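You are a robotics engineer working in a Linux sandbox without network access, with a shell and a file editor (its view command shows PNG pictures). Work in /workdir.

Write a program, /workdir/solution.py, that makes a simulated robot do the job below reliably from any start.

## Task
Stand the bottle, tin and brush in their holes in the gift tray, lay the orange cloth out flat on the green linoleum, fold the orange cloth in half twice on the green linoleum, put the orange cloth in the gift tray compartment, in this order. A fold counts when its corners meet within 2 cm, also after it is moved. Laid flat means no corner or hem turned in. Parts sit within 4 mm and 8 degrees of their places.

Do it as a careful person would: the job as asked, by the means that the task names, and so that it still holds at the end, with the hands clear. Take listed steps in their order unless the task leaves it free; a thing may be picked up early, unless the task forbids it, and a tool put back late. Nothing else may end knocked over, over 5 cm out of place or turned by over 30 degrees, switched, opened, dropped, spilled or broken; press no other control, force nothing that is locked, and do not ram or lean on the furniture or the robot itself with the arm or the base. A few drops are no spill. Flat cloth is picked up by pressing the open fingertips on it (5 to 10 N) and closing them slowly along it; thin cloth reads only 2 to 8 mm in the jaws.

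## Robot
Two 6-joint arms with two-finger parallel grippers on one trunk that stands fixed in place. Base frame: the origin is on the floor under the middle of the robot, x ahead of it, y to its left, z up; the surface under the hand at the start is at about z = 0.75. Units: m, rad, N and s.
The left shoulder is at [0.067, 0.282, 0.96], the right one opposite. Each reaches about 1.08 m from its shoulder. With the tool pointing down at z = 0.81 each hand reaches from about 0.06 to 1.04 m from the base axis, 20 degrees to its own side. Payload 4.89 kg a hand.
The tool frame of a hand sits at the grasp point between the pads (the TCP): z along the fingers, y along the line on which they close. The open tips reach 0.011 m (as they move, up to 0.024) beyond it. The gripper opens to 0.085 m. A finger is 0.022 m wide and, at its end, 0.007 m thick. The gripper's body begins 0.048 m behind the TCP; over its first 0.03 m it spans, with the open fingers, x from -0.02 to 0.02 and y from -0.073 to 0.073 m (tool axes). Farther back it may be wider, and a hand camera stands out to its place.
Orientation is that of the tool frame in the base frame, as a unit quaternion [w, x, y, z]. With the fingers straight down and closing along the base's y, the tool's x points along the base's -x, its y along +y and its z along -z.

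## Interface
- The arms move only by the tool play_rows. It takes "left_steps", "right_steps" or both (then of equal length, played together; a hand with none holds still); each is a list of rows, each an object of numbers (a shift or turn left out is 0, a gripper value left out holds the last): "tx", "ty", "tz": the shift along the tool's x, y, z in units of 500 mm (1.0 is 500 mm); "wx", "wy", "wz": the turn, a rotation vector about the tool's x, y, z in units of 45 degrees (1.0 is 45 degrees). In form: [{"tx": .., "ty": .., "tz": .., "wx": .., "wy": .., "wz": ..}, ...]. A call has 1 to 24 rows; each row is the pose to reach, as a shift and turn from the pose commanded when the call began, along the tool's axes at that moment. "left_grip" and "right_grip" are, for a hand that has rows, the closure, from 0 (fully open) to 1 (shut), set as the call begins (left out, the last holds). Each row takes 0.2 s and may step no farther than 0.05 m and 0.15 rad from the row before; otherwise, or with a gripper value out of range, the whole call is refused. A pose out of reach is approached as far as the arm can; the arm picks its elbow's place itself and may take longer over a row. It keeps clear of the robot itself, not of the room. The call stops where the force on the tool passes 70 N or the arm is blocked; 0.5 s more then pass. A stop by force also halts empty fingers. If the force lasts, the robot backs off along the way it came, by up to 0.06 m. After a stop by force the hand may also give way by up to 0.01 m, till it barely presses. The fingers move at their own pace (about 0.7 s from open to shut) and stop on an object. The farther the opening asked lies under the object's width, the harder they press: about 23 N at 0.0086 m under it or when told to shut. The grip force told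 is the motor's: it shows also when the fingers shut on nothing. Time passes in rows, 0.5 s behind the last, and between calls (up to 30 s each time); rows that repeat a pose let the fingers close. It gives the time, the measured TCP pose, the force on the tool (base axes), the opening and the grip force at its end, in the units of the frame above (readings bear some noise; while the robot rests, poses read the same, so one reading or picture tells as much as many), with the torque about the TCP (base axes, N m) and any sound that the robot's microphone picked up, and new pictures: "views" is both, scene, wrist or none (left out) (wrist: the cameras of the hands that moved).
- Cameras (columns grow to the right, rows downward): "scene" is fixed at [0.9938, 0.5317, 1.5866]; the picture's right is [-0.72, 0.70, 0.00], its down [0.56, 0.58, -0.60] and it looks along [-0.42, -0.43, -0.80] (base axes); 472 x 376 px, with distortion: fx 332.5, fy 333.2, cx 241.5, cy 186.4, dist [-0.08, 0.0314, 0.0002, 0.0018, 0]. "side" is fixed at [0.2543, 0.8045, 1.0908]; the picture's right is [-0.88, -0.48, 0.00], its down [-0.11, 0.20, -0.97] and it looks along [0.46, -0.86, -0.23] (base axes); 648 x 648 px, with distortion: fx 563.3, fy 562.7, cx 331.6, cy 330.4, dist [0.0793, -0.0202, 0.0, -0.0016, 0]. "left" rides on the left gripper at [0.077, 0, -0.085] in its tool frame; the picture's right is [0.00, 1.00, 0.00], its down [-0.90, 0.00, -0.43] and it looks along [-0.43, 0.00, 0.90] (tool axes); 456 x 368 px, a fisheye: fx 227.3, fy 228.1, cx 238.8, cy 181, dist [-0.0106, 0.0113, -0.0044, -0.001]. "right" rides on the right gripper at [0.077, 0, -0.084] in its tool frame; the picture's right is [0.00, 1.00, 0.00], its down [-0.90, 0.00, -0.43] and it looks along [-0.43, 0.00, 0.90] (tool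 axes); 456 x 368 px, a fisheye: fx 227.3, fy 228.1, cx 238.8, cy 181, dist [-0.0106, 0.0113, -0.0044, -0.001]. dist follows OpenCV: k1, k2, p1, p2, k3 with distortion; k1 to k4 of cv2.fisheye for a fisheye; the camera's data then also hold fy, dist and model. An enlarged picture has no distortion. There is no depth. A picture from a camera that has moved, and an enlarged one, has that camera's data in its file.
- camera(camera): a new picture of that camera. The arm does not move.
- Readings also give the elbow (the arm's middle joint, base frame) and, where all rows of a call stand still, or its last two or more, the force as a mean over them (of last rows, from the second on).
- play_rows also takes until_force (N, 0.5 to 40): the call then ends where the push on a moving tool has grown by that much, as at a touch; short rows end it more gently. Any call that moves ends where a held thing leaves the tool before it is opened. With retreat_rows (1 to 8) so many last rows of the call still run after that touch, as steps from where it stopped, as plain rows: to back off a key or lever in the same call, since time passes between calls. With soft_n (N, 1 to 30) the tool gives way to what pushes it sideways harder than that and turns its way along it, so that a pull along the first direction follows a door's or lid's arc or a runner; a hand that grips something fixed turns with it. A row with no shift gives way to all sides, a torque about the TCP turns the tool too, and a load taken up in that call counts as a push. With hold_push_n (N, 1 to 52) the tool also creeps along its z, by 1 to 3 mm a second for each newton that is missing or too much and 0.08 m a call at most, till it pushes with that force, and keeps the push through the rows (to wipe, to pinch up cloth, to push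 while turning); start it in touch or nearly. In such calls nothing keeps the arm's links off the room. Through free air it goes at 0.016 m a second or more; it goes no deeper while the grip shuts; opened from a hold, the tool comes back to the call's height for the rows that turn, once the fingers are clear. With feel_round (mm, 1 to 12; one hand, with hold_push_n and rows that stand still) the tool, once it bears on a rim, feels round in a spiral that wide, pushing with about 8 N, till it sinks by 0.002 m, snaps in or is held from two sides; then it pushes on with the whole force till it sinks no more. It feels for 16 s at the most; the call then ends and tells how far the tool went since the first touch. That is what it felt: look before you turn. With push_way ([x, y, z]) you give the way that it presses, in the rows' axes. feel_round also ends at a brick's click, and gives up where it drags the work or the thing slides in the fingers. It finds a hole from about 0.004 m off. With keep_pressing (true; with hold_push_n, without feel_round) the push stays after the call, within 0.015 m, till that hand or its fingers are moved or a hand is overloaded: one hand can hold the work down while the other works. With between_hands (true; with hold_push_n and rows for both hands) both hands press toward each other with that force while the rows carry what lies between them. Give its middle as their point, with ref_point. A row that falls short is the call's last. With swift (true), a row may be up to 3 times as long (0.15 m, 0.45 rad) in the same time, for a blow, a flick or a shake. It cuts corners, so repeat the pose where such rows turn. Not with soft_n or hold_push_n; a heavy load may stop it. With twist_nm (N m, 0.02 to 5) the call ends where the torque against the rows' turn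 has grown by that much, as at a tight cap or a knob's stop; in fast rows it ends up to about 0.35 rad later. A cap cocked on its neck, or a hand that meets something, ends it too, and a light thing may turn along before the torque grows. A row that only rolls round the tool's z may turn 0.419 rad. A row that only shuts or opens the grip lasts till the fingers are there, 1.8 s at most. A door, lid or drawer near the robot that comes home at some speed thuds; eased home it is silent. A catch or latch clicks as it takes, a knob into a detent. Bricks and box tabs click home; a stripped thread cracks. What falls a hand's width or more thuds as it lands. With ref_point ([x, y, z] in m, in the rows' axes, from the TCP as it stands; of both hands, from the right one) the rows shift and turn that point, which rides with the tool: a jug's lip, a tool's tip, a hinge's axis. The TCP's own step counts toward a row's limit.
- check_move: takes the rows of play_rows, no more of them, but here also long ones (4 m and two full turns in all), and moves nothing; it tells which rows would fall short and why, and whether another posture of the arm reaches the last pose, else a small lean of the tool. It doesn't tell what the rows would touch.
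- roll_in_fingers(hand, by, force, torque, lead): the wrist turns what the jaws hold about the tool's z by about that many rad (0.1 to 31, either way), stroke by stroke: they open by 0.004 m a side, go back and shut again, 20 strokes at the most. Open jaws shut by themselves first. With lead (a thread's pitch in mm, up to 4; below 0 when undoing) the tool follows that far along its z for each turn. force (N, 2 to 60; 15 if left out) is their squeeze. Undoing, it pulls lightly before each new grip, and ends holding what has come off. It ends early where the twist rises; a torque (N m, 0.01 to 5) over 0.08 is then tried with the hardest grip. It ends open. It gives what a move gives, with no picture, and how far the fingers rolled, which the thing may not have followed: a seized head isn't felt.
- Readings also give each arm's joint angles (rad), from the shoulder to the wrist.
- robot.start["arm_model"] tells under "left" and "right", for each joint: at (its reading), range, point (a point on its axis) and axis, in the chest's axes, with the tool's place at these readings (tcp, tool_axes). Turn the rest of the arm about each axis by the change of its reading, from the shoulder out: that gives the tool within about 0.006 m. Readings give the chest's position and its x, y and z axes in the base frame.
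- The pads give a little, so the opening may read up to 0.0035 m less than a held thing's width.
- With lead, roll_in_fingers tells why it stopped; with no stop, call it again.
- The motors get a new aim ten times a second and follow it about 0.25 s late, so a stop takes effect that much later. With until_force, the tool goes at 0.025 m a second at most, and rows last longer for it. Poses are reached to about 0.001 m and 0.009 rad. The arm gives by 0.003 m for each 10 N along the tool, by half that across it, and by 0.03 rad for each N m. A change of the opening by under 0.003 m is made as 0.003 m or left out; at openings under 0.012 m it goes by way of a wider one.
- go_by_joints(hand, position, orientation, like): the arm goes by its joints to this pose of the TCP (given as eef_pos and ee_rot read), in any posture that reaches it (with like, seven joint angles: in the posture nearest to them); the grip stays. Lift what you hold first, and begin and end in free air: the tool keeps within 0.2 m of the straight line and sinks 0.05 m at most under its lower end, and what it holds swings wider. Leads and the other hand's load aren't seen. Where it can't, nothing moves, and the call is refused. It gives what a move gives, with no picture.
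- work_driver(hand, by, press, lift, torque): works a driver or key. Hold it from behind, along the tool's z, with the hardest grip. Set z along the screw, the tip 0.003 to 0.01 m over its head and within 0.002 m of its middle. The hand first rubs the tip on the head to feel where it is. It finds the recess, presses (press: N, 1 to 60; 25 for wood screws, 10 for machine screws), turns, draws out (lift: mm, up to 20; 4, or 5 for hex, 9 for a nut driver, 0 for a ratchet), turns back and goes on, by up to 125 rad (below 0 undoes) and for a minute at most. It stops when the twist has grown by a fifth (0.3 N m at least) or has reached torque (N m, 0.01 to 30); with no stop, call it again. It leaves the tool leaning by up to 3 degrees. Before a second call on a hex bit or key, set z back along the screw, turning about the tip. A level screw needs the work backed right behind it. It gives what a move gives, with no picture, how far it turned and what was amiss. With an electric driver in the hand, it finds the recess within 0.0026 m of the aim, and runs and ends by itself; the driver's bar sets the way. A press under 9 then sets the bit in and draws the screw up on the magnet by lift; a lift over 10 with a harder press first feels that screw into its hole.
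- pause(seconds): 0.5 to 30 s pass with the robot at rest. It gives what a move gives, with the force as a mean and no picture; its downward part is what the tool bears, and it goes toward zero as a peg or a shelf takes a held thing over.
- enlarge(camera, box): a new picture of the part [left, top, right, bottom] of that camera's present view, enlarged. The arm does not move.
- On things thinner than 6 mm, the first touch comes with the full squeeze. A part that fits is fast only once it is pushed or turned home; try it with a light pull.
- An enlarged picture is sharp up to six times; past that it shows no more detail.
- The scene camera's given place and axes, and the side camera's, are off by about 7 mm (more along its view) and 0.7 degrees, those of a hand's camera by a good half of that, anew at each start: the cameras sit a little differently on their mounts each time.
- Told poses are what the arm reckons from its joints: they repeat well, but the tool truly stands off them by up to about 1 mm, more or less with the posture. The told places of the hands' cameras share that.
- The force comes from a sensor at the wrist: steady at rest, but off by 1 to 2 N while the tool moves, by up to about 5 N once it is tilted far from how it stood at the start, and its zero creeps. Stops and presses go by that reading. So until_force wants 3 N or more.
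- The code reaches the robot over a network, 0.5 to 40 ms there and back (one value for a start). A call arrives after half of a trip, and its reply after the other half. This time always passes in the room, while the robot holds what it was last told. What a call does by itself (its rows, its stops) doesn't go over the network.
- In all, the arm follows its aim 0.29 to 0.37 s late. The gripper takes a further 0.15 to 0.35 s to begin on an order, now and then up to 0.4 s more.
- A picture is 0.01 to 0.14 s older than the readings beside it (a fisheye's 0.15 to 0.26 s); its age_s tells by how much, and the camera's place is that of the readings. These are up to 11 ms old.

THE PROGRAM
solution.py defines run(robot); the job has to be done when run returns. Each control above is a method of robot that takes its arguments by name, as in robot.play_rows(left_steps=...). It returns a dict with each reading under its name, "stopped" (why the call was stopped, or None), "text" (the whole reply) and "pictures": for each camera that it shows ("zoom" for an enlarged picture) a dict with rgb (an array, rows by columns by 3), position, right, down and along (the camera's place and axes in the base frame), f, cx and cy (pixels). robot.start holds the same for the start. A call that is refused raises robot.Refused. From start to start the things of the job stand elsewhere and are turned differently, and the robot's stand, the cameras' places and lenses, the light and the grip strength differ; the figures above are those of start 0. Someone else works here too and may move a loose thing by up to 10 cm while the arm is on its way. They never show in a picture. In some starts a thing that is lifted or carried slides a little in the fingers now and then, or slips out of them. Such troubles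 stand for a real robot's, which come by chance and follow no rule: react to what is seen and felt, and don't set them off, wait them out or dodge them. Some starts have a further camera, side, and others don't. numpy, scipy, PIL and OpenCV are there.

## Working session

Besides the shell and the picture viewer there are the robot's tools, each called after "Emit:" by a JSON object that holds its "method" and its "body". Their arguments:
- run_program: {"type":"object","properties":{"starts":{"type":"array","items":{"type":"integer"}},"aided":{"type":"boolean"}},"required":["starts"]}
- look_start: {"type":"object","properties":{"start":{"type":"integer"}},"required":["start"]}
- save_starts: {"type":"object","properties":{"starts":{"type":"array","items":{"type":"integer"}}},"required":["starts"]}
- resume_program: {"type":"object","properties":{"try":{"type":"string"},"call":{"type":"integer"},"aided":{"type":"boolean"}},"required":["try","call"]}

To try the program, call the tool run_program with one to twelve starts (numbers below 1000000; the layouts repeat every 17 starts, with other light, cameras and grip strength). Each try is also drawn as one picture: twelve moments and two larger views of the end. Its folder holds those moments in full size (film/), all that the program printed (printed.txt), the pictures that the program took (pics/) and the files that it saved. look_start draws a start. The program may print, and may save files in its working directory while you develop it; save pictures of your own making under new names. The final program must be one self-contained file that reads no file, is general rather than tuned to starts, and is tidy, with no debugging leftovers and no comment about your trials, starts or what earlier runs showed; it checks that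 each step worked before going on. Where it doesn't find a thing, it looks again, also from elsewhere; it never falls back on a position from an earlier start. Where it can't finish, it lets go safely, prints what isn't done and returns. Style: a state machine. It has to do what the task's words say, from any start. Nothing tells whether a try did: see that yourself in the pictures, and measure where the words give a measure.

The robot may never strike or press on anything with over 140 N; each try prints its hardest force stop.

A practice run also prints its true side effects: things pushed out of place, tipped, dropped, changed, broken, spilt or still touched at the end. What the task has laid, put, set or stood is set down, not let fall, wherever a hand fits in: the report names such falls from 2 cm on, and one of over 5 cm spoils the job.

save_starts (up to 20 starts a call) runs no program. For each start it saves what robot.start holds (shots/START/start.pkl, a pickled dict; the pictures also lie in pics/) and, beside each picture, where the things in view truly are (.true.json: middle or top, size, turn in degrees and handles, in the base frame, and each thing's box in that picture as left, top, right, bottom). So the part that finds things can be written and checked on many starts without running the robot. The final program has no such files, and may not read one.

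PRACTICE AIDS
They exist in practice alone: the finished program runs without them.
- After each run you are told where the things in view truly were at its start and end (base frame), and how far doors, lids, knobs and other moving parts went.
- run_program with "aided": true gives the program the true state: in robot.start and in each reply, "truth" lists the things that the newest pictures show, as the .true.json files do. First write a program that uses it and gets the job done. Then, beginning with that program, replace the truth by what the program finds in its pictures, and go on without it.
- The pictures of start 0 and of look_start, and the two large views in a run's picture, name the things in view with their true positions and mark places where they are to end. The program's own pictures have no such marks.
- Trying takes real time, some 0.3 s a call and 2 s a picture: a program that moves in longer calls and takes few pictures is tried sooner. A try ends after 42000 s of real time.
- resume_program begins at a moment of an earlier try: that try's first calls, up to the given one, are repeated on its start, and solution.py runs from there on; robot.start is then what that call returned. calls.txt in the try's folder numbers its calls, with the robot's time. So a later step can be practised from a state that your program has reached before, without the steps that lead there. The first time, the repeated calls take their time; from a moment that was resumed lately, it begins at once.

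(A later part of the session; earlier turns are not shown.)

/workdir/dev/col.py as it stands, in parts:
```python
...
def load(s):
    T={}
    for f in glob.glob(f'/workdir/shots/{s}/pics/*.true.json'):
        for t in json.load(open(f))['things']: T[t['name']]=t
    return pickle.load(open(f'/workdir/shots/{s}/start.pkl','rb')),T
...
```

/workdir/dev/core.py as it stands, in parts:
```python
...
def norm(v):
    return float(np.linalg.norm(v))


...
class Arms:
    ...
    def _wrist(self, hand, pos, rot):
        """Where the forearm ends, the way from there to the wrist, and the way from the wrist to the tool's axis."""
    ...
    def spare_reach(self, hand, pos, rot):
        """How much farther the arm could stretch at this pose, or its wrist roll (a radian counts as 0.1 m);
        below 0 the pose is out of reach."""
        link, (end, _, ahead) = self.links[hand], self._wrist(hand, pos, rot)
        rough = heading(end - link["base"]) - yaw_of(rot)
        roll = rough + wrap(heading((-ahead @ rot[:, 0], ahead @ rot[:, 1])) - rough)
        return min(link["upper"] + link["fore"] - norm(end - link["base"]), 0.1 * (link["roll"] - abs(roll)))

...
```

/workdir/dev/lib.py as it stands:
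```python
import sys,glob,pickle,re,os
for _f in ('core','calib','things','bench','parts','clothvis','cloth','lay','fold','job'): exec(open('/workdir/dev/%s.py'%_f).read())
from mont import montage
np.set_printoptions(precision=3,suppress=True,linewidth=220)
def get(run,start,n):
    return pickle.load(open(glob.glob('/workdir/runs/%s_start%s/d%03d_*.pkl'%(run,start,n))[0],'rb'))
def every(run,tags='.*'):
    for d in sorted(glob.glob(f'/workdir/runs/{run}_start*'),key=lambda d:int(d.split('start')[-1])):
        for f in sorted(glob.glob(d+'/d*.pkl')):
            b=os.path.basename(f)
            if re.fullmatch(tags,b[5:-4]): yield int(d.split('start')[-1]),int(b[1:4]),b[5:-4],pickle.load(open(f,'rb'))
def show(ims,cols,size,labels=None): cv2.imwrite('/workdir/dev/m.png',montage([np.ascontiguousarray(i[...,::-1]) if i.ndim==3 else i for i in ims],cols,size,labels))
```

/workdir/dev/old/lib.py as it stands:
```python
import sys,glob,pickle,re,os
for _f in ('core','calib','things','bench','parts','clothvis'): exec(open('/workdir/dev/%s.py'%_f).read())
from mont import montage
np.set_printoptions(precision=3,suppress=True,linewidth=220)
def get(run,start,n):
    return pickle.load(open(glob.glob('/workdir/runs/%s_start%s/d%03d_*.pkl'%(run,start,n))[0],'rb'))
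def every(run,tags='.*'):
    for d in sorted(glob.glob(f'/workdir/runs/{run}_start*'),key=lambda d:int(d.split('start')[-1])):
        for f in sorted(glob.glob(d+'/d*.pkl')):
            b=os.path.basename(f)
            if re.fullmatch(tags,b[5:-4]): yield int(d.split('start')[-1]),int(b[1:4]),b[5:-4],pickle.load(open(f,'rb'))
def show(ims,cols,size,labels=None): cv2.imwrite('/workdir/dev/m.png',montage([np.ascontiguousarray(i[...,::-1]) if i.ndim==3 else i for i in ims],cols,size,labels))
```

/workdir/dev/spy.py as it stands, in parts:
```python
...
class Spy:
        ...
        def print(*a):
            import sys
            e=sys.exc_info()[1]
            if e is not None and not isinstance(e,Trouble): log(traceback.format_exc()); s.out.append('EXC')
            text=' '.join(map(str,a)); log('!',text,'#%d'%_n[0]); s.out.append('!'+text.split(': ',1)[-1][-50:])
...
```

```bash
cd /workdir/dev; export PYTHONPATH=$PYTHONPATH:/workdir/dev:/workdir; python3 - <<'E'
import pickle,numpy as np,runpy
np.set_printoptions(precision=3,suppress=True)
G=runpy.run_path('/workdir/dev/core.py')
from types import SimpleNamespace
s=pickle.load(open('/workdir/shots/0/start.pkl','rb'))
A=G['Arms'](SimpleNamespace(start=s))
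for n in ('d022_turnover_wider','d023_turnover_wider','d025_turnover_wider'):
    d=pickle.load(open('/workdir/runs/037_start112/%s.pkl'%n,'rb'))
    p,r,w=d['state']['right']; print(p,r[:,2],np.degrees(G['yaw_of'](r)),w,A.spare_reach('right',p,r))
    print(A._wrist('right',p,r))
E
cat xres.py xarm.py xrun.py; cat kin.py | head -60
```

```text
[ 0.787 -0.304  0.844] [-0.656  0.081 -0.75 ] -4.967511574572192 0.0742 0.0007230159076809795
(array([ 0.865, -0.454,  1.092]), array([0.006, 0.134, 0.   ]), array([ 0.075, -0.003, -0.066]))
[ 0.778 -0.308  0.839] [-0.692  0.116 -0.712] -9.46089013010268 0.0495 -0.00014698477889130146
(array([ 0.867, -0.466,  1.081]), array([0.008, 0.134, 0.   ]), array([ 0.071, -0.004, -0.07 ]))
[ 0.654 -0.31   0.835] [-0.705  0.126 -0.698] -9.851579887181284 0.0742 0.12072718665952997
(array([ 0.745, -0.469,  1.075]), array([0.01 , 0.134, 0.   ]), array([ 0.07 , -0.005, -0.072]))
def resumed(robot):
    if 'arm_model' not in robot.start: robot.start['arm_model']=_ARM
    robot.start.setdefault('chest position',[0,0,0.96])
    robot.start['pictures']={h:robot.camera(camera=h)['pictures'][h] for h in HANDS}
_mm=lambda v:'('+','.join('%d'%round(x*1000) for x in v)+')'
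_ARM= {'left': {'at': [-0.05114, 0.03787, 0.0, 1.64009, 1.67761, 1.57027, -0.05271], 'range': [[-2.96706, 2.96706], [-1.65806, 1.95477], [0.0, 0.0], [0.03491, 2.86234], [-1.15192, 4.76475], [-2.96706, 2.96706], [-3.05433, 3.05433]], 'point': [[0.06, 0.42, 0.0], [0.0671, 0.2822, 0.0], [0.0671, 0.2822, 0.0], [0.0765, 0.4138, 0.4247], [0.4657, 0.4338, 0.3827], [0.4722, 0.3069, 0.3827], [0.572, 0.312, 0.2827]], 'axis': [[0.0, 0.0, -1.0], [-0.0512, 0.9987, 0.0], [0.0, 0.0, 0.0], [-0.0512, 0.9987, 0.0], [0.0512, -0.9987, 0.0], [0.9987, 0.0512, -0.0005], [0.0004, 0.0005, 1.0]], 'slides': [False, False, False, False, False, False, False], 'tcp': [0.572, 0.3119, 0.1406], 'tool_axes': [[-1.0, 0.0015, 0.0004], [0.0015, 1.0, -0.0005], [-0.0004, -0.0005, -1.0]]}, 'right': {'at': [-0.00297, 0.24365, 0.0, 1.44251, 1.68686, 1.57027, -0.00349], 'range': [[-2.96706, 2.96706], [-1.65806, 1.95477], [0.0, 0.0], [0.03491, 2.86234], [-1.15192, 4.76475], [-2.96706, 2.96706], [-3.05433, 3.05433]], 'point': [[0.06, -0.42, 0.0], [0.0604, -0.282, 0.0], [0.0604, -0.282, 0.0], [0.1626, -0.4133, 0.4124], [0.5519, -0.4144, 0.3673], [0.5523, -0.2874, 0.3673], [0.6524, -0.2877, 0.2674]], 'axis': [[0.0, 0.0, 1.0], [0.0029, 1.0, 0.0], [0.0, 0.0, 0.0], [0.0029, 1.0, 0.0], [-0.0029, -1.0, 0.0], [-1.0, 0.0029, -0.0007], [0.0007, 0.0005, -1.0]], 'slides': [False, False, False, False, False, False, False], 'tcp': [0.6525, -0.2876, 0.1254], 'tool_axes': [[-1.0, -0.0005, -0.0007], [-0.0005, 1.0, 0.0005], [0.0007, 0.0005, -1.0]]}}
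_run=run
def run(robot):
    resumed(robot); _run(robot)
def sweep(J):
    B,A,F=J.bench,J.bench.arms,J.folder; level=facing(AHEAD,0.88,1); keep=dict(B.things); bad=0; n=0
    B.travel(0,right=by_tips(np.array([.66,.14,.96]),level),left=B.parked('left'))
    for xy in((0.843,-0.098),(0.76,-0.08),(0.88,-0.2),(0.8,-0.35)):
        for yaw in range(-130,110,12):
            B.things.clear(); B.things['tray']=Pose(xy,np.radians(yaw)); J.tray._note(B.things['tray'])
            room,inw,rot,path=F.way_in(B.things)
            r=J.robot.check_move(right_steps=A._rows('right',[by_tips(p,rot) for p in path])); n+=1
            if n==1: log({k:v for k,v in r.items() if k!='pictures'})
            log(xy,yaw,round(room*1000),round(np.degrees(heading(inw))),r['text'][:260].replace('\n',' '))
    B.things.clear(); B.things.update(keep)
    return State.DONE
def variant(J,k):
    J.tray.filled=['bottle']; J.tray.bottomed['bottle']=True
    J.make_room=lambda:sweep(J)
import numpy as np, pickle
from scipy.spatial.transform import Rotation as Rot
from base import *
class Kin:
    def __init__(s,start,h):
        m=start['arm_model'][h]; s.idx=[0,1,3,4,5,6]
        s.at=np.array(m['at'])[s.idx]; s.rng=np.array(m['range'])[s.idx]
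        s.pt=np.array(m['point'])[s.idx]+start['chest position']; s.ax=np.array(m['axis'])[s.idx]
        s.ax/=np.linalg.norm(s.ax,axis=1)[:,None]
        s.tcp=np.array(m['tcp'])+start['chest position']; s.R=np.array(m['tool_axes']).T
    def fk(s,q):
        R=np.eye(3); t=np.zeros(3); P=[];A=[]
        for i in range(6):
            p=R@s.pt[i]+t; a=R@s.ax[i]; P.append(p);A.append(a)
            Q=Rot.from_rotvec(a*(q[i]-s.at[i])).as_matrix(); R=Q@R; t=Q@(t-p)+p
        return R@s.tcp+t,R@s.R,np.array(P),np.array(A)
    def ik(s,p,R,q=None):
        q=s.at.copy() if q is None else q.copy()
        for it in range(100):
            t,Q,P,A=s.fk(q); e=np.r_[p-t,0.3*Rot.from_matrix(R@Q.T).as_rotvec()]
            if np.linalg.norm(e)<1e-4: break
            J=np.vstack([np.cross(A,t-P).T,0.3*A.T]); d=J.T@np.linalg.solve(J@J.T+1e-4*np.eye(6),e)
            q=np.clip(q+d*min(1,0.3/np.abs(d).max()),s.rng[:,0],s.rng[:,1])
        return q,np.linalg.norm(e)
if __name__=='__main__':
    st=pickle.load(open('../shots/0/start.pkl','rb'))
    np.set_printoptions(precision=3,suppress=True)
    for h in HANDS:
        K=Kin(st,h); print(h,K.pt)
        for pitch in(0,0.3,0.6,0.9):
          for z in (0.76,0.9,1.1,1.2):
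            row=[]
            for y in(-0.5,-0.3,-0.15,0,0.15,0.3,0.5):
                q=None;best=0
                for x in np.arange(0.4,1.2,0.01):
                    q,e=K.ik(np.array([x,y,z]),tool(0,pitch),q)
                    if e<1e-3 and q[2]>0.15: best=x
                    elif best: break
                row.append(best)
            print(pitch,z,np.array(row))
        break
```

```bash
cd /workdir/dev; export PYTHONPATH=$PYTHONPATH:/workdir/dev:/workdir; ./mk.sh spy.py var.py; timeout 500 python3 dry.py > /tmp/dry_now.txt 2>&1; diff /tmp/dry_before.txt /tmp/dry_now.txt | head -20; ./mk.sh; awk 'length>120' ../solution.py; wc ../solution.py; mkdir -p v38; cp core.py calib.py things.py bench.py parts.py clothvis.py cloth.py lay.py fold.py job.py ../solution.py v38/; md5sum ../solution.py
```

```text
  2178  13517 112045 ../solution.py
046b7099aa328137f2155c0f294998c4  ../solution.py
```

Emit:
{"method": "run_program", "body": {"starts": [119,120,121,122,123,124,125,126,127,128,129,130], "aided": false}}

```text
start 119: the program ran to its end; ended at 440 s after 275 calls; force stops 0; side effects: none; picture: runs/038_start119/film.png
truly, at the start (base frame, m): oak gift tray middle [0.809, -0.081, 0.765], turned -56.0 degrees; oil bottle middle [0.768, -0.329, 0.794], turned 12.0 degrees; beeswax tin middle [0.582, -0.21, 0.765], turned -164.0 degrees; wax brush middle [0.636, -0.4, 0.77], turned -16.0 degrees; orange cloth middle [0.762, 0.362, 0.767], its own corners [[0.705, 0.289, 0.751], [0.757, 0.349, 0.751], [0.776, 0.478, 0.751], [0.785, 0.302, 0.76]], 21% lying open; green linoleum top [0.74, 0.12, 0.75], turned -90.0 degrees; gift tray compartment top [0.836, -0.062, 0.755], turned -56.0 degrees; walnut finial middle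 [0.72, -0.48, 0.993], turned -90.0 degrees; chair spindle middle [0.72, -0.51, 0.904], turned -90.0 degrees; crest rail middle [0.72, -0.54, 0.968], turned -90.0 degrees; chair spindle middle [0.72, -0.54, 0.904], turned -90.0 degrees; doll chair middle [0.67, -0.54, 0.871], turned -90.0 degrees; chair spindle middle [0.72, -0.57, 0.904], turned -90.0 degrees; walnut finial middle [0.72, -0.6, 0.993], turned -90.0 degrees
truly, at the end (base frame, m): oak gift tray middle [0.811, -0.082, 0.765], turned -55.0 degrees; oil bottle middle [0.688, -0.083, 0.802], turned 14.0 degrees; beeswax tin middle [0.724, -0.134, 0.783], turned 164.0 degrees; wax brush middle [0.767, -0.193, 0.782], turned -55.0 degrees; orange cloth middle [0.83, -0.063, 0.759], its own corners [[0.737, -0.045, 0.759], [0.74, -0.047, 0.758], [0.74, -0.047, 0.756], [0.743, -0.048, 0.761]], 26% lying open; green linoleum top [0.74, 0.12, 0.75], turned -90.0 degrees; gift tray compartment top [0.838, -0.063, 0.755], turned -55.0 degrees; walnut finial middle [0.72, -0.48, 0.993], turned -90.0 degrees; chair spindle middle [0.72, -0.51, 0.904], turned -90.0 degrees; crest rail middle [0.72, -0.54, 0.968], turned -90.0 degrees; chair spindle middle [0.72, -0.54, 0.904], turned -90.0 degrees; doll chair middle [0.67, -0.54, 0.871], turned -90.0 degrees

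start 120: the program ran to its end; ended at 510 s after 322 calls; force stops 0; side effects: none; picture: runs/038_start120/film.png
truly, at the start (base frame, m): oak gift tray middle [0.767, -0.159, 0.765], turned -3.0 degrees; oil bottle middle [0.589, -0.364, 0.794], turned -98.0 degrees; beeswax tin middle [0.754, -0.367, 0.765], turned 166.0 degrees; wax brush middle [0.61, -0.243, 0.77], turned -64.0 degrees; orange cloth middle [0.75, 0.291, 0.766], its own corners [[0.67, 0.237, 0.751], [0.732, 0.286, 0.751], [0.799, 0.399, 0.751], [0.763, 0.216, 0.776]], 22% lying open; green linoleum top [0.74, 0.02, 0.75], turned -90.0 degrees; gift tray compartment top [0.769, -0.126, 0.755], turned -3.0 degrees; walnut finial middle [0.72, -0.58, 0.993], turned -90.0 degrees; chair spindle middle [0.72, -0.61, 0.904], turned -90.0 degrees; crest rail middle [0.72, -0.64, 0.968], turned -90.0 degrees; chair spindle middle [0.72, -0.64, 0.904], turned -90.0 degrees
truly, at the end (base frame, m): oak gift tray middle [0.766, -0.161, 0.765], turned -4.0 degrees; oil bottle middle [0.689, -0.258, 0.802], turned -98.0 degrees; beeswax tin middle [0.751, -0.262, 0.783], turned 169.0 degrees; wax brush middle [0.823, -0.267, 0.782], turned -4.0 degrees; orange cloth middle [0.764, -0.123, 0.76], its own corners [[0.703, -0.055, 0.766], [0.697, -0.058, 0.761], [0.704, -0.056, 0.759], [0.711, -0.051, 0.761]], 27% lying open; green linoleum top [0.74, 0.02, 0.75], turned -90.0 degrees; gift tray compartment top [0.768, -0.128, 0.755], turned -4.0 degrees; walnut finial middle [0.72, -0.58, 0.993], turned -90.0 degrees; chair spindle middle [0.72, -0.61, 0.904], turned -90.0 degrees; crest rail middle [0.72, -0.64, 0.968], turned -90.0 degrees; chair spindle middle [0.72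, -0.64, 0.904], turned -90.0 degrees; doll chair middle [0.67, -0.64, 0.871], turned -90.0 degrees
Trouble with standing the parts in their holes: the tin has been moved.

start 121: the program ran to its end; ended at 461 s after 299 calls; force stops 0; side effects: none; picture: runs/038_start121/film.png
truly, at the start (base frame, m): oak gift tray middle [0.832, -0.234, 0.765], turned -84.0 degrees; oil bottle middle [0.76, -0.416, 0.794], turned -124.0 degrees; beeswax tin middle [0.637, -0.14, 0.765], turned -164.0 degrees; wax brush middle [0.633, -0.312, 0.77], turned 40.0 degrees; orange cloth middle [0.782, 0.41, 0.768], its own corners [[0.669, 0.375, 0.77], [0.775, 0.418, 0.751], [0.792, 0.506, 0.751], [0.742, 0.344, 0.776]], 25% lying open; green linoleum top [0.79, 0.07, 0.75], turned -90.0 degrees; gift tray compartment top [0.865, -0.23, 0.755], turned -84.0 degrees; walnut finial middle [0.77, -0.53, 0.993], turned -90.0 degrees; chair spindle middle [0.77, -0.56, 0.904], turned -90.0 degrees; crest rail middle [0.77, -0.59, 0.968], turned -90.0 degrees; chair spindle middle [0.77, -0.59, 0.904], turned -90.0 degrees; doll chair middle [0.72, -0.59, 0.871], turned -90.0 degrees; chair spindle middle [0.77, -0.62, 0.904], turned -90.0 degrees; walnut finial middle [0.77, -0.65, 0.993], turned -90.0 degrees; scrap tray middle [0.96, -0.42, 0.765], turned -90.0 degrees
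truly, at the end (base frame, m): oak gift tray middle [0.832, -0.228, 0.765], turned -84.0 degrees; oil bottle middle [0.725, -0.17, 0.802], turned -124.0 degrees; beeswax tin middle [0.732, -0.232, 0.783], turned 127.0 degrees; wax brush middle [0.74, -0.303, 0.782], turned -83.0 degrees; orange cloth middle [0.856, -0.236, 0.76], its own corners [[0.8, -0.303, 0.774], [0.794, -0.304, 0.774], [0.796, -0.301, 0.771], [0.8, -0.298, 0.768]], 26% lying open; green linoleum top [0.79, 0.07, 0.75], turned -90.0 degrees; gift tray compartment top [0.865, -0.225, 0.755], turned -84.0 degrees; walnut finial middle [0.77, -0.53, 0.993], turned -90.0 degrees; chair spindle middle [0.77, -0.56, 0.904], turned -90.0 degrees; crest rail middle [0.77, -0.59, 0.968], turned -90.0 degrees; chair spindle middle [0.77, -0.59, 0.904], turned -90.0 degrees; doll chair middle [0.72, -0.59, 0.871], turned -90.0 degrees

start 122: the program ran to its end; ended at 454 s after 299 calls; force stops 0; side effects: none; picture: runs/038_start122/film.png
truly, at the start (base frame, m): oak gift tray middle [0.831, -0.155, 0.765], turned 76.0 degrees; oil bottle middle [0.584, -0.274, 0.794], turned -34.0 degrees; beeswax tin middle [0.6, -0.101, 0.765], turned -102.0 degrees; wax brush middle [0.573, -0.195, 0.77], turned 106.0 degrees; orange cloth middle [0.765, 0.367, 0.769], its own corners [[0.683, 0.302, 0.751], [0.753, 0.35, 0.751], [0.79, 0.477, 0.751], [0.797, 0.303, 0.751]], 22% lying open; green linoleum top [0.74, 0.12, 0.75], turned -90.0 degrees; gift tray compartment top [0.799, -0.147, 0.755], turned 76.0 degrees; walnut finial middle [0.72, -0.48, 0.993], turned -90.0 degrees; chair spindle middle [0.72, -0.51, 0.904], turned -90.0 degrees; crest rail middle [0.72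, -0.54, 0.968], turned -90.0 degrees
truly, at the end (base frame, m): oak gift tray middle [0.833, -0.157, 0.765], turned 76.0 degrees; oil bottle middle [0.913, -0.25, 0.802], turned 17.0 degrees; beeswax tin middle [0.928, -0.19, 0.783], turned -55.0 degrees; wax brush middle [0.946, -0.12, 0.782], turned -104.0 degrees; orange cloth middle [0.797, -0.153, 0.759], its own corners [[0.718, -0.201, 0.758], [0.717, -0.199, 0.757], [0.719, -0.201, 0.756], [0.722, -0.201, 0.76]], 26% lying open; green linoleum top [0.74, 0.12, 0.75], turned -90.0 degrees; gift tray compartment top [0.801, -0.149, 0.755], turned 76.0 degrees; walnut finial middle [0.72, -0.48, 0.993], turned -90.0 degrees; chair spindle middle [0.72, -0.51, 0.904], turned -90.0 degrees; crest rail middle [0.72, -0.54, 0.968], turned -90.0 degrees; chair spindle middle [0.72, -0.54, 0.904], turned -90.0 degrees; doll chair middle [0.67, -0.54, 0.871], turned -90.0 degrees
Trouble with standing the parts in their holes: a move was stopped: stopped in row 5 (right hand): the held thing left the tool; the commanded pose is now the measured one.
Trouble with standing the parts in their holes: a move was stopped: stopped in row 5 (right hand): the held thing left the tool; the commanded pose is now the measured one.

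start 123: the program ran to its end; ended at 425 s after 271 calls; force stops 0; side effects: none; picture: runs/038_start123/film.png
truly, at the start (base frame, m): oak gift tray middle [0.875, -0.195, 0.765], turned -82.0 degrees; oil bottle middle [0.646, -0.472, 0.794], turned 147.0 degrees; beeswax tin middle [0.652, -0.235, 0.765], turned -131.0 degrees; wax brush middle [0.773, -0.46, 0.77], turned -114.0 degrees; orange cloth middle [0.759, 0.273, 0.769], its own corners [[0.672, 0.238, 0.751], [0.761, 0.247, 0.751], [0.842, 0.361, 0.751], [0.748, 0.206, 0.78]], 21% lying open; green linoleum top [0.74, 0.02, 0.75], turned -90.0 degrees; gift tray compartment top [0.907, -0.191, 0.755], turned -82.0 degrees; walnut finial middle [0.72, -0.58, 0.993], turned -90.0 degrees; crest rail middle [0.72, -0.64, 0.968], turned -90.0 degrees; chair spindle middle [0.72, -0.61, 0.904], turned -90.0 degrees; chair spindle middle [0.72, -0.64, 0.904], turned -90.0 degrees; walnut finial middle [0.72, -0.7, 0.993], turned -90.0 degrees; chair spindle middle [0.72, -0.67, 0.904], turned -90.0 degrees; doll chair middle [0.67, -0.64, 0.871], turned -90.0 degrees; scrap tray middle [0.91, -0.47, 0.765], turned -90.0 degrees
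truly, at the end (base frame, m): oak gift tray middle [0.871, -0.195, 0.765], turned -84.0 degrees; oil bottle middle [0.762, -0.137, 0.802], turned 146.0 degrees; beeswax tin middle [0.77, -0.199, 0.783], turned 157.0 degrees; wax brush middle [0.778, -0.271, 0.782], turned -84.0 degrees; orange cloth middle [0.897, -0.188, 0.759], its own corners [[0.829, -0.13, 0.763], [0.827, -0.135, 0.764], [0.823, -0.134, 0.756], [0.828, -0.132, 0.768]], 27% lying open; green linoleum top [0.74, 0.02, 0.75], turned -90.0 degrees; gift tray compartment top [0.904, -0.192, 0.755], turned -84.0 degrees; walnut finial middle [0.72, -0.58, 0.993], turned -90.0 degrees; chair spindle middle [0.72, -0.61, 0.904], turned -90.0 degrees; crest rail middle [0.72, -0.64, 0.968], turned -90.0 degrees; chair spindle middle [0.72, -0.64, 0.904], turned -90.0 degrees; doll chair middle [0.67, -0.64, 0.871], turned -90.0 degrees

start 124: the program ran to its end; ended at 530 s after 334 calls; force stops 0; side effects: none; picture: runs/038_start124/film.png
truly, at the start (base frame, m): oak gift tray middle [0.792, -0.07, 0.765], turned 11.0 degrees; oil bottle middle [0.594, -0.118, 0.794], turned 136.0 degrees; beeswax tin middle [0.584, -0.269, 0.765], turned 3.0 degrees; wax brush middle [0.712, -0.302, 0.77], turned -20.0 degrees; orange cloth middle [0.79, 0.388, 0.766], its own corners [[0.717, 0.331, 0.751], [0.774, 0.371, 0.751], [0.842, 0.497, 0.751], [0.842, 0.312, 0.751]], 28% lying open; green linoleum top [0.74, 0.12, 0.75], turned -90.0 degrees; gift tray compartment top [0.786, -0.038, 0.755], turned 11.0 degrees; walnut finial middle [0.72, -0.48, 0.993], turned -90.0 degrees; chair spindle middle [0.72, -0.51, 0.904], turned -90.0 degrees; crest rail middle [0.72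, -0.54, 0.968], turned -90.0 degrees; chair spindle middle [0.72, -0.54, 0.904], turned -90.0 degrees
truly, at the end (base frame, m): oak gift tray middle [0.79, -0.069, 0.765], turned 11.0 degrees; oil bottle middle [0.74, -0.182, 0.802], turned 137.0 degrees; beeswax tin middle [0.801, -0.17, 0.783], turned 2.0 degrees; wax brush middle [0.872, -0.154, 0.782], turned 11.0 degrees; orange cloth middle [0.782, -0.031, 0.759], its own corners [[0.703, 0.019, 0.759], [0.705, 0.019, 0.757], [0.706, 0.017, 0.756], [0.704, 0.013, 0.761]], 26% lying open; green linoleum top [0.74, 0.12, 0.75], turned -90.0 degrees; gift tray compartment top [0.783, -0.036, 0.755], turned 11.0 degrees; walnut finial middle [0.725, -0.495, 0.993], turned -94.0 degrees; chair spindle middle [0.723, -0.525, 0.904], turned -92.0 degrees; crest rail middle [0.72, -0.555, 0.968], turned -94.0 degrees; chair spindle middle [0.721, -0.555, 0.904], turned -92.0 degrees; doll chair middle [0.671, -0.551, 0.871], turned -94.0 degrees
Trouble with standing the parts in their holes: a move was stopped: stopped in row 7 (right hand): the held thing left the tool; the commanded pose is now the measured one.
Trouble with standing the parts in their holes: a move was stopped: stopped in row 5 (right hand): the held thing left the tool; the commanded pose is now the measured one.

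start 125: the program ran to its end; ended at 459 s after 284 calls; force stops 0; side effects: none; picture: runs/038_start125/film.png
truly, at the start (base frame, m): oak gift tray middle [0.881, -0.116, 0.765], turned -87.0 degrees; oil bottle middle [0.622, -0.321, 0.794], turned -168.0 degrees; beeswax tin middle [0.667, -0.159, 0.765], turned 9.0 degrees; wax brush middle [0.598, -0.24, 0.77], turned 80.0 degrees; orange cloth middle [0.73, 0.358, 0.766], its own corners [[0.649, 0.317, 0.751], [0.72, 0.345, 0.751], [0.816, 0.448, 0.751], [0.727, 0.291, 0.765]], 22% lying open; green linoleum top [0.74, 0.12, 0.75], turned -90.0 degrees; gift tray compartment top [0.914, -0.114, 0.755], turned -87.0 degrees; walnut finial middle [0.72, -0.48, 0.993], turned -90.0 degrees; chair spindle middle [0.72, -0.51, 0.904], turned -90.0 degrees; crest rail middle [0.72, -0.54, 0.968], turned -90.0 degrees
truly, at the end (base frame, m): oak gift tray middle [0.869, -0.122, 0.765], turned -87.0 degrees; oil bottle middle [0.763, -0.058, 0.802], turned -134.0 degrees; beeswax tin middle [0.767, -0.121, 0.783], turned 78.0 degrees; wax brush middle [0.773, -0.194, 0.782], turned -87.0 degrees; orange cloth middle [0.896, -0.113, 0.759], its own corners [[0.825, -0.053, 0.76], [0.825, -0.052, 0.759], [0.825, -0.057, 0.757], [0.83, -0.054, 0.766]], 26% lying open; green linoleum top [0.74, 0.12, 0.75], turned -90.0 degrees; gift tray compartment top [0.902, -0.12, 0.755], turned -87.0 degrees; walnut finial middle [0.72, -0.48, 0.993], turned -90.0 degrees; chair spindle middle [0.72, -0.51, 0.904], turned -90.0 degrees; crest rail middle [0.72, -0.54, 0.968], turned -90.0 degrees; chair spindle middle [0.72, -0.54, 0.904], turned -90.0 degrees; doll chair middle [0.67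, -0.54, 0.871], turned -90.0 degrees

start 126: the program ran to its end; ended at 449 s after 296 calls; force stops 0; side effects: none; picture: runs/038_start126/film.png
truly, at the start (base frame, m): oak gift tray middle [0.848, -0.09, 0.765], turned -27.0 degrees; oil bottle middle [0.595, -0.316, 0.794], turned -176.0 degrees; beeswax tin middle [0.641, -0.081, 0.765], turned -88.0 degrees; wax brush middle [0.591, -0.161, 0.77], turned 24.0 degrees; orange cloth middle [0.714, 0.407, 0.765], its own corners [[0.634, 0.353, 0.751], [0.7, 0.383, 0.751], [0.766, 0.515, 0.751], [0.757, 0.328, 0.751]], 29% lying open; green linoleum top [0.74, 0.12, 0.75], turned -90.0 degrees; gift tray compartment top [0.863, -0.061, 0.755], turned -27.0 degrees; walnut finial middle [0.72, -0.48, 0.993], turned -90.0 degrees; chair spindle middle [0.72, -0.51, 0.904], turned -90.0 degrees; crest rail middle [0.72, -0.54, 0.968], turned -90.0 degrees; chair spindle middle [0.72, -0.54, 0.904], turned -90.0 degrees; doll chair middle [0.67, -0.54, 0.871], turned -90.0 degrees; chair spindle middle [0.72, -0.57, 0.904], turned -90.0 degrees; walnut finial middle [0.72, -0.6, 0.993], turned -90.0 degrees
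truly, at the end (base frame, m): oak gift tray middle [0.849, -0.09, 0.765], turned -27.0 degrees; oil bottle middle [0.74, -0.147, 0.802], turned -168.0 degrees; beeswax tin middle [0.795, -0.176, 0.783], turned -103.0 degrees; wax brush middle [0.859, -0.21, 0.782], turned -27.0 degrees; orange cloth middle [0.859, -0.062, 0.759], its own corners [[0.769, -0.087, 0.759], [0.771, -0.091, 0.756], [0.774, -0.092, 0.756], [0.775, -0.089, 0.762]], 27% lying open; green linoleum top [0.74, 0.12, 0.75], turned -90.0 degrees; gift tray compartment top [0.864, -0.061, 0.755], turned -27.0 degrees; walnut finial middle [0.72, -0.48, 0.993], turned -90.0 degrees; chair spindle middle [0.72, -0.51, 0.904], turned -90.0 degrees; crest rail middle [0.72, -0.54, 0.968], turned -90.0 degrees; chair spindle middle [0.72, -0.54, 0.904], turned -90.0 degrees; doll chair middle [0.67, -0.54, 0.871], turned -90.0 degrees
Trouble with standing the parts in their holes: a move was stopped: stopped in row 9 (right hand): the held thing left the tool; the commanded pose is now the measured one.

start 127: the program ran to its end; ended at 496 s after 308 calls; force stops 0; side effects: none; picture: runs/038_start127/film.png
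truly, at the start (base frame, m): oak gift tray middle [0.888, -0.154, 0.765], turned -15.0 degrees; oil bottle middle [0.643, -0.45, 0.794], turned -145.0 degrees; beeswax tin middle [0.671, -0.2, 0.765], turned -76.0 degrees; wax brush middle [0.644, -0.341, 0.77], turned -110.0 degrees; orange cloth middle [0.776, 0.315, 0.77], its own corners [[0.716, 0.225, 0.751], [0.781, 0.307, 0.751], [0.761, 0.418, 0.751], [0.783, 0.26, 0.79]], 19% lying open; green linoleum top [0.74, 0.02, 0.75], turned -90.0 degrees; gift tray compartment top [0.897, -0.122, 0.755], turned -15.0 degrees; walnut finial middle [0.72, -0.58, 0.993], turned -90.0 degrees; chair spindle middle [0.72, -0.61, 0.904], turned -90.0 degrees; crest rail middle [0.72, -0.64, 0.968], turned -90.0 degrees; chair spindle middle [0.72, -0.64, 0.904], turned -90.0 degrees; doll chair middle [0.67, -0.64, 0.871], turned -90.0 degrees; chair spindle middle [0.72, -0.67, 0.904], turned -90.0 degrees; walnut finial middle [0.72, -0.7, 0.993], turned -90.0 degrees; scrap tray middle [0.91, -0.47, 0.765], turned -90.0 degrees
truly, at the end (base frame, m): oak gift tray middle [0.889, -0.153, 0.765], turned -16.0 degrees; oil bottle middle [0.795, -0.232, 0.802], turned -146.0 degrees; beeswax tin middle [0.855, -0.249, 0.783], turned -78.0 degrees; wax brush middle [0.925, -0.268, 0.782], turned 165.0 degrees; orange cloth middle [0.894, -0.125, 0.759], its own corners [[0.814, -0.161, 0.76], [0.816, -0.178, 0.761], [0.816, -0.177, 0.756], [0.818, -0.166, 0.761]], 27% lying open; green linoleum top [0.74, 0.02, 0.75], turned -90.0 degrees; gift tray compartment top [0.898, -0.121, 0.755], turned -16.0 degrees; walnut finial middle [0.72, -0.58, 0.993], turned -90.0 degrees; chair spindle middle [0.72, -0.61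, 0.904], turned -90.0 degrees; crest rail middle [0.72, -0.64, 0.968], turned -90.0 degrees; chair spindle middle [0.72, -0.64, 0.904], turned -90.0 degrees; doll chair middle [0.67, -0.64, 0.871], turned -90.0 degrees

start 128: the program ran to its end; ended at 445 s after 287 calls; force stops 0; side effects: none; picture: runs/038_start128/film.png
truly, at the start (base frame, m): oak gift tray middle [0.875, -0.2, 0.765], turned -110.0 degrees; oil bottle middle [0.61, -0.365, 0.794], turned -140.0 degrees; beeswax tin middle [0.619, -0.485, 0.765], turned 117.0 degrees; wax brush middle [0.662, -0.21, 0.77], turned 81.0 degrees; orange cloth middle [0.804, 0.293, 0.766], its own corners [[0.739, 0.235, 0.751], [0.8, 0.278, 0.751], [0.852, 0.399, 0.751], [0.827, 0.224, 0.751]], 27% lying open; green linoleum top [0.74, 0.02, 0.75], turned -90.0 degrees; gift tray compartment top [0.906, -0.211, 0.755], turned -110.0 degrees; walnut finial middle [0.72, -0.58, 0.993], turned -90.0 degrees; crest rail middle [0.72, -0.64, 0.968], turned -90.0 degrees; chair spindle middle [0.72, -0.61, 0.904], turned -90.0 degrees; chair spindle middle [0.72, -0.64, 0.904], turned -90.0 degrees; walnut finial middle [0.72, -0.7, 0.993], turned -90.0 degrees; doll chair middle [0.67, -0.64, 0.871], turned -90.0 degrees; chair spindle middle [0.72, -0.67, 0.904], turned -90.0 degrees
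truly, at the end (base frame, m): oak gift tray middle [0.876, -0.2, 0.765], turned -109.0 degrees; oil bottle middle [0.804, -0.101, 0.802], turned -140.0 degrees; beeswax tin middle [0.783, -0.16, 0.783], turned 117.0 degrees; wax brush middle [0.758, -0.229, 0.782], turned 71.0 degrees; orange cloth middle [0.904, -0.202, 0.759], its own corners [[0.864, -0.118, 0.759], [0.865, -0.12, 0.758], [0.864, -0.117, 0.756], [0.864, -0.124, 0.761]], 26% lying open; green linoleum top [0.74, 0.02, 0.75], turned -90.0 degrees; gift tray compartment top [0.907, -0.21, 0.755], turned -109.0 degrees; walnut finial middle [0.72, -0.58, 0.993], turned -90.0 degrees; chair spindle middle [0.72, -0.61, 0.904], turned -90.0 degrees; crest rail middle [0.72, -0.64, 0.968], turned -90.0 degrees; chair spindle middle [0.72, -0.64, 0.904], turned -90.0 degrees; doll chair middle [0.67, -0.64, 0.871], turned -90.0 degrees
Trouble with standing the parts in their holes: the brush has been moved.

start 129: the program ran to its end; ended at 468 s after 288 calls; force stops 0; side effects: none; picture: runs/038_start129/film.png
truly, at the start (base frame, m): oak gift tray middle [0.928, -0.272, 0.765], turned 85.0 degrees; oil bottle middle [0.668, -0.3, 0.794], turned 21.0 degrees; beeswax tin middle [0.588, -0.235, 0.765], turned 117.0 degrees; wax brush middle [0.592, -0.416, 0.77], turned -65.0 degrees; orange cloth middle [0.718, 0.369, 0.764], its own corners [[0.65, 0.311, 0.751], [0.703, 0.354, 0.751], [0.764, 0.477, 0.751], [0.757, 0.299, 0.751]], 28% lying open; green linoleum top [0.74, 0.02, 0.75], turned -90.0 degrees; gift tray compartment top [0.895, -0.269, 0.755], turned 85.0 degrees; walnut finial middle [0.72, -0.58, 0.993], turned -90.0 degrees; chair spindle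 middle [0.72, -0.61, 0.904], turned -90.0 degrees; crest rail middle [0.72, -0.64, 0.968], turned -90.0 degrees; chair spindle middle [0.72, -0.64, 0.904], turned -90.0 degrees
truly, at the end (base frame, m): oak gift tray middle [0.928, -0.271, 0.765], turned 83.0 degrees; oil bottle middle [1.019, -0.354, 0.802], turned 19.0 degrees; beeswax tin middle [1.026, -0.293, 0.783], turned -176.0 degrees; wax brush middle [1.036, -0.22, 0.782], turned 82.0 degrees; orange cloth middle [0.894, -0.264, 0.759], its own corners [[0.838, -0.189, 0.759], [0.837, -0.192, 0.758], [0.837, -0.189, 0.756], [0.837, -0.194, 0.761]], 26% lying open; green linoleum top [0.74, 0.02, 0.75], turned -90.0 degrees; gift tray compartment top [0.896, -0.266, 0.755], turned 83.0 degrees; walnut finial middle [0.72, -0.58, 0.993], turned -90.0 degrees; chair spindle middle [0.72, -0.61, 0.904], turned -90.0 degrees; crest rail middle [0.72, -0.64, 0.968], turned -90.0 degrees; chair spindle middle [0.72, -0.64, 0.904], turned -90.0 degrees; doll chair middle [0.67, -0.64, 0.871], turned -90.0 degrees

start 130: the program ran to its end; ended at 715 s after 443 calls; force stops 0; side effects: none; picture: runs/038_start130/film.png
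truly, at the start (base frame, m): oak gift tray middle [0.821, -0.21, 0.765], turned 11.0 degrees; oil bottle middle [0.614, -0.441, 0.794], turned -101.0 degrees; beeswax tin middle [0.581, -0.224, 0.765], turned -125.0 degrees; wax brush middle [0.648, -0.333, 0.77], turned 178.0 degrees; orange cloth middle [0.68, 0.31, 0.766], its own corners [[0.617, 0.234, 0.751], [0.677, 0.29, 0.751], [0.69, 0.426, 0.751], [0.699, 0.245, 0.752]], 21% lying open; green linoleum top [0.74, 0.02, 0.75], turned -90.0 degrees; gift tray compartment top [0.814, -0.177, 0.755], turned 11.0 degrees; walnut finial middle [0.72, -0.58, 0.993], turned -90.0 degrees; chair spindle middle [0.72, -0.61, 0.904], turned -90.0 degrees
truly, at the end (base frame, m): oak gift tray middle [0.82, -0.206, 0.765], turned 11.0 degrees; oil bottle middle [0.771, -0.319, 0.802], turned -100.0 degrees; beeswax tin middle [0.831, -0.307, 0.783], turned -125.0 degrees; wax brush middle [0.903, -0.294, 0.782], turned -169.0 degrees; orange cloth middle [0.809, -0.172, 0.759], its own corners [[0.736, -0.122, 0.775], [0.742, -0.129, 0.756], [0.735, -0.123, 0.773], [0.737, -0.12, 0.773]], 26% lying open; green linoleum top [0.74, 0.02, 0.75], turned -90.0 degrees; gift tray compartment top [0.814, -0.174, 0.755], turned 11.0 degrees; walnut finial middle [0.72, -0.58, 0.993], turned -90.0 degrees; chair spindle middle [0.72, -0.61, 0.904], turned -90.0 degrees; crest rail middle [0.72, -0.64, 0.968], turned -90.0 degrees; chair spindle middle [0.72, -0.64, 0.904], turned -90.0 degrees; doll chair middle [0.67, -0.64, 0.871], turned -90.0 degrees
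Trouble with laying the cloth out flat: the cloth is not in the fingers.
```

```bash
cd /workdir/dev; cat t51.py; ls ../runs/038_start130 ../runs/038_start130/film; cat ../runs/038_start130/printed.txt | head; cat xpat.py; python3 - <<'E'
import numpy as np
C={119:[[0.737, -0.045, 0.759], [0.74, -0.047, 0.758], [0.74, -0.047, 0.756], [0.743, -0.048, 0.761]],
120:[[0.703, -0.055, 0.766], [0.697, -0.058, 0.761], [0.704, -0.056, 0.759], [0.711, -0.051, 0.761]],
121:[[0.8, -0.303, 0.774], [0.794, -0.304, 0.774], [0.796, -0.301, 0.771], [0.8, -0.298, 0.768]],
122:[[0.718, -0.201, 0.758], [0.717, -0.199, 0.757], [0.719, -0.201, 0.756], [0.722, -0.201, 0.76]],
123:[[0.829, -0.13, 0.763], [0.827, -0.135, 0.764], [0.823, -0.134, 0.756], [0.828, -0.132, 0.768]],
124:[[0.703, 0.019, 0.759], [0.705, 0.019, 0.757], [0.706, 0.017, 0.756], [0.704, 0.013, 0.761]],
125:[[0.825, -0.053, 0.76], [0.825, -0.052, 0.759], [0.825, -0.057, 0.757], [0.83, -0.054, 0.766]],
126:[[0.769, -0.087, 0.759], [0.771, -0.091, 0.756], [0.774, -0.092, 0.756], [0.775, -0.089, 0.762]],
127:[[0.814, -0.161, 0.76], [0.816, -0.178, 0.761], [0.816, -0.177, 0.756], [0.818, -0.166, 0.761]],
128:[[0.864, -0.118, 0.759], [0.865, -0.12, 0.758], [0.864, -0.117, 0.756], [0.864, -0.124, 0.761]],
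129:[[0.838, -0.189, 0.759], [0.837, -0.192, 0.758], [0.837, -0.189, 0.756], [0.837, -0.194, 0.761]],
130:[[0.736, -0.122, 0.775], [0.742, -0.129, 0.756], [0.735, -0.123, 0.773], [0.737, -0.12, 0.773]]}
for k,c in C.items():
    c=np.array(c); d=c[:,None]-c; print(k,'3D %.1f  level %.1f'%(np.linalg.norm(d,axis=2).max()*1e3,np.linalg.norm(d[...,:2],axis=2).max()*1e3))
E
```

```text
import sys
from lib import *
mm=lambda v:'('+','.join('%3d'%round(x*1000) for x in v)+')'
for run in sys.argv[1:]:
  for d in sorted(glob.glob(f'/workdir/runs/{run}_start*')):
    st=d.split('start')[-1]; L=open(d+'/log.txt').read().split('\n'); out=[]
    C=lambda n:np.array([t for t in get(run,st,n)['truth'] if t['name']=='orange cloth'][0]['own_corners'])
    last=None; D=[]
    for l in L:
        if l.startswith('V'):
            n=int(l.split()[1][1:])
            if D:
                a,b=C(last),C(n); o=np.argsort(a[:,0]); near,far=o[:len(o)//2],o[len(o)//2:]
                if np.ptp(a[:,1])>.2:
                    near=near[np.argsort(-a[near,1])]; far=far[np.argsort(-a[far,1])]
                    out.append('F1 L'+mm(b[near[0]]-b[far[0]])+' R'+mm(b[near[1]]-b[far[1]])+' drag'+mm((b-a)[far,0])+' D'+''.join(D))
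                    bottom=far
                else:
                    far=sorted(far,key=lambda i:i not in bottom); near=sorted(near,key=lambda i:i in bottom)
                    out.append('F2 '+' '.join(mm((b[i]-b[far[0]])[:2]) for i in (far[1],*near))+' side%+d'%np.sign(b[:,1].mean()-np.mean([t for t in get(run,st,n)['truth'] if t['name']=='orange cloth'][0]['centre'][1]))+' D'+''.join(D)); order=[*far,*near]
                D=[]
            last=n
        if l.startswith('D'): D.append(l.split()[3])
    if out and out[-1][:2]=='F2':
        b=C(last); t=[t for t in get(run,st,last)['truth'] if t['name']=='orange cloth'][0]; u=unit(b[:,:2].mean(0)-t['centre'][:2]); R=np.array([u,across(u)])
        out.append('end(out,left) '+' '.join(mm(R@(b[i]-b[order[0]])[:2]) for i in order[1:]))
    print(run,st,' | '.join(out))
../runs/038_start130:
calls.txt
film
film.png
pics
printed.txt
solution.py

../runs/038_start130/film:
00_0s.png
01_21s.png
02_60s.png
03_98s.png
04_126s.png
05_178s.png
06_222s.png
07_308s.png
08_383s.png
09_474s.png
10_659s.png
11_715s.png
Trouble with laying the cloth out flat: the cloth is not in the fingers.
def run(robot):
    resumed(robot); J=Job(robot); A=J.bench.arms; B=J.bench; TR={}
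    def see(tag):
        for t in A.call('camera',camera='right')['truth']: TR[t['name']]=t
        c=np.array(TR['orange cloth']['own_corners']); d=np.linalg.norm(c[:,None]-c,axis=2); h=np.linalg.norm((c[:,None]-c)[...,:2],axis=2)
        print(tag,'z',_mm(c[:,2]-.75),'all',_mm((d.max(),h.max())),'top',round((TR['orange cloth']['top_z']-.75)*1000)); return c
    c=see('start'); m=np.array(TR['orange cloth']['centre'][:2]); k=c[:,:2].mean(0); inw=unit(m-k)
    rot=tool(wrap(heading(inw)-np.pi/2,np.pi))
    P=lambda d,z:dict(right=by_tips(at(k+inw*d,z),rot))
    A.go(P(0.02,0.86),opening=0.0)
    def pat(d,f):
        A.go(P(d,0.80)); A.go(P(d,0.764),step=0.012); J.cloth.press(['right'],f); z=A.tips('right')[2]
        A.go(P(d,0.79),step=0.01); A.go(P(d,0.86),rest=3); see('pat %d %d z%.3f'%(d*1000,f,z))
    def stroke(a,b,z):
        A.go(P(a,0.80)); A.go(P(a,z),step=0.012); A.go(P(b,z),step=0.008); A.go(P(b,0.79),step=0.01); A.go(P(b,0.86),rest=3); see('stroke %d %d %.3f'%(a*1000,b*1000,z))
    pat(0.02,5); pat(0.045,5); stroke(0.08,0.012,0.763); pat(0.012,12); pat(0.10,5)
    A.call('pause',seconds=5); see('later')
119 3D 7.0  level 6.7
120 3D 15.7  level 15.7
121 3D 10.4  level 8.5
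122 3D 6.2  level 5.4
123 3D 13.2  level 7.2
124 3D 7.3  level 6.1
125 3D 10.7  level 5.8
126 3D 7.7  level 7.1
127 3D 17.1  level 17.1
128 3D 8.6  level 7.0
129 3D 7.1  level 5.1
130 3D 21.1  level 10.3
```

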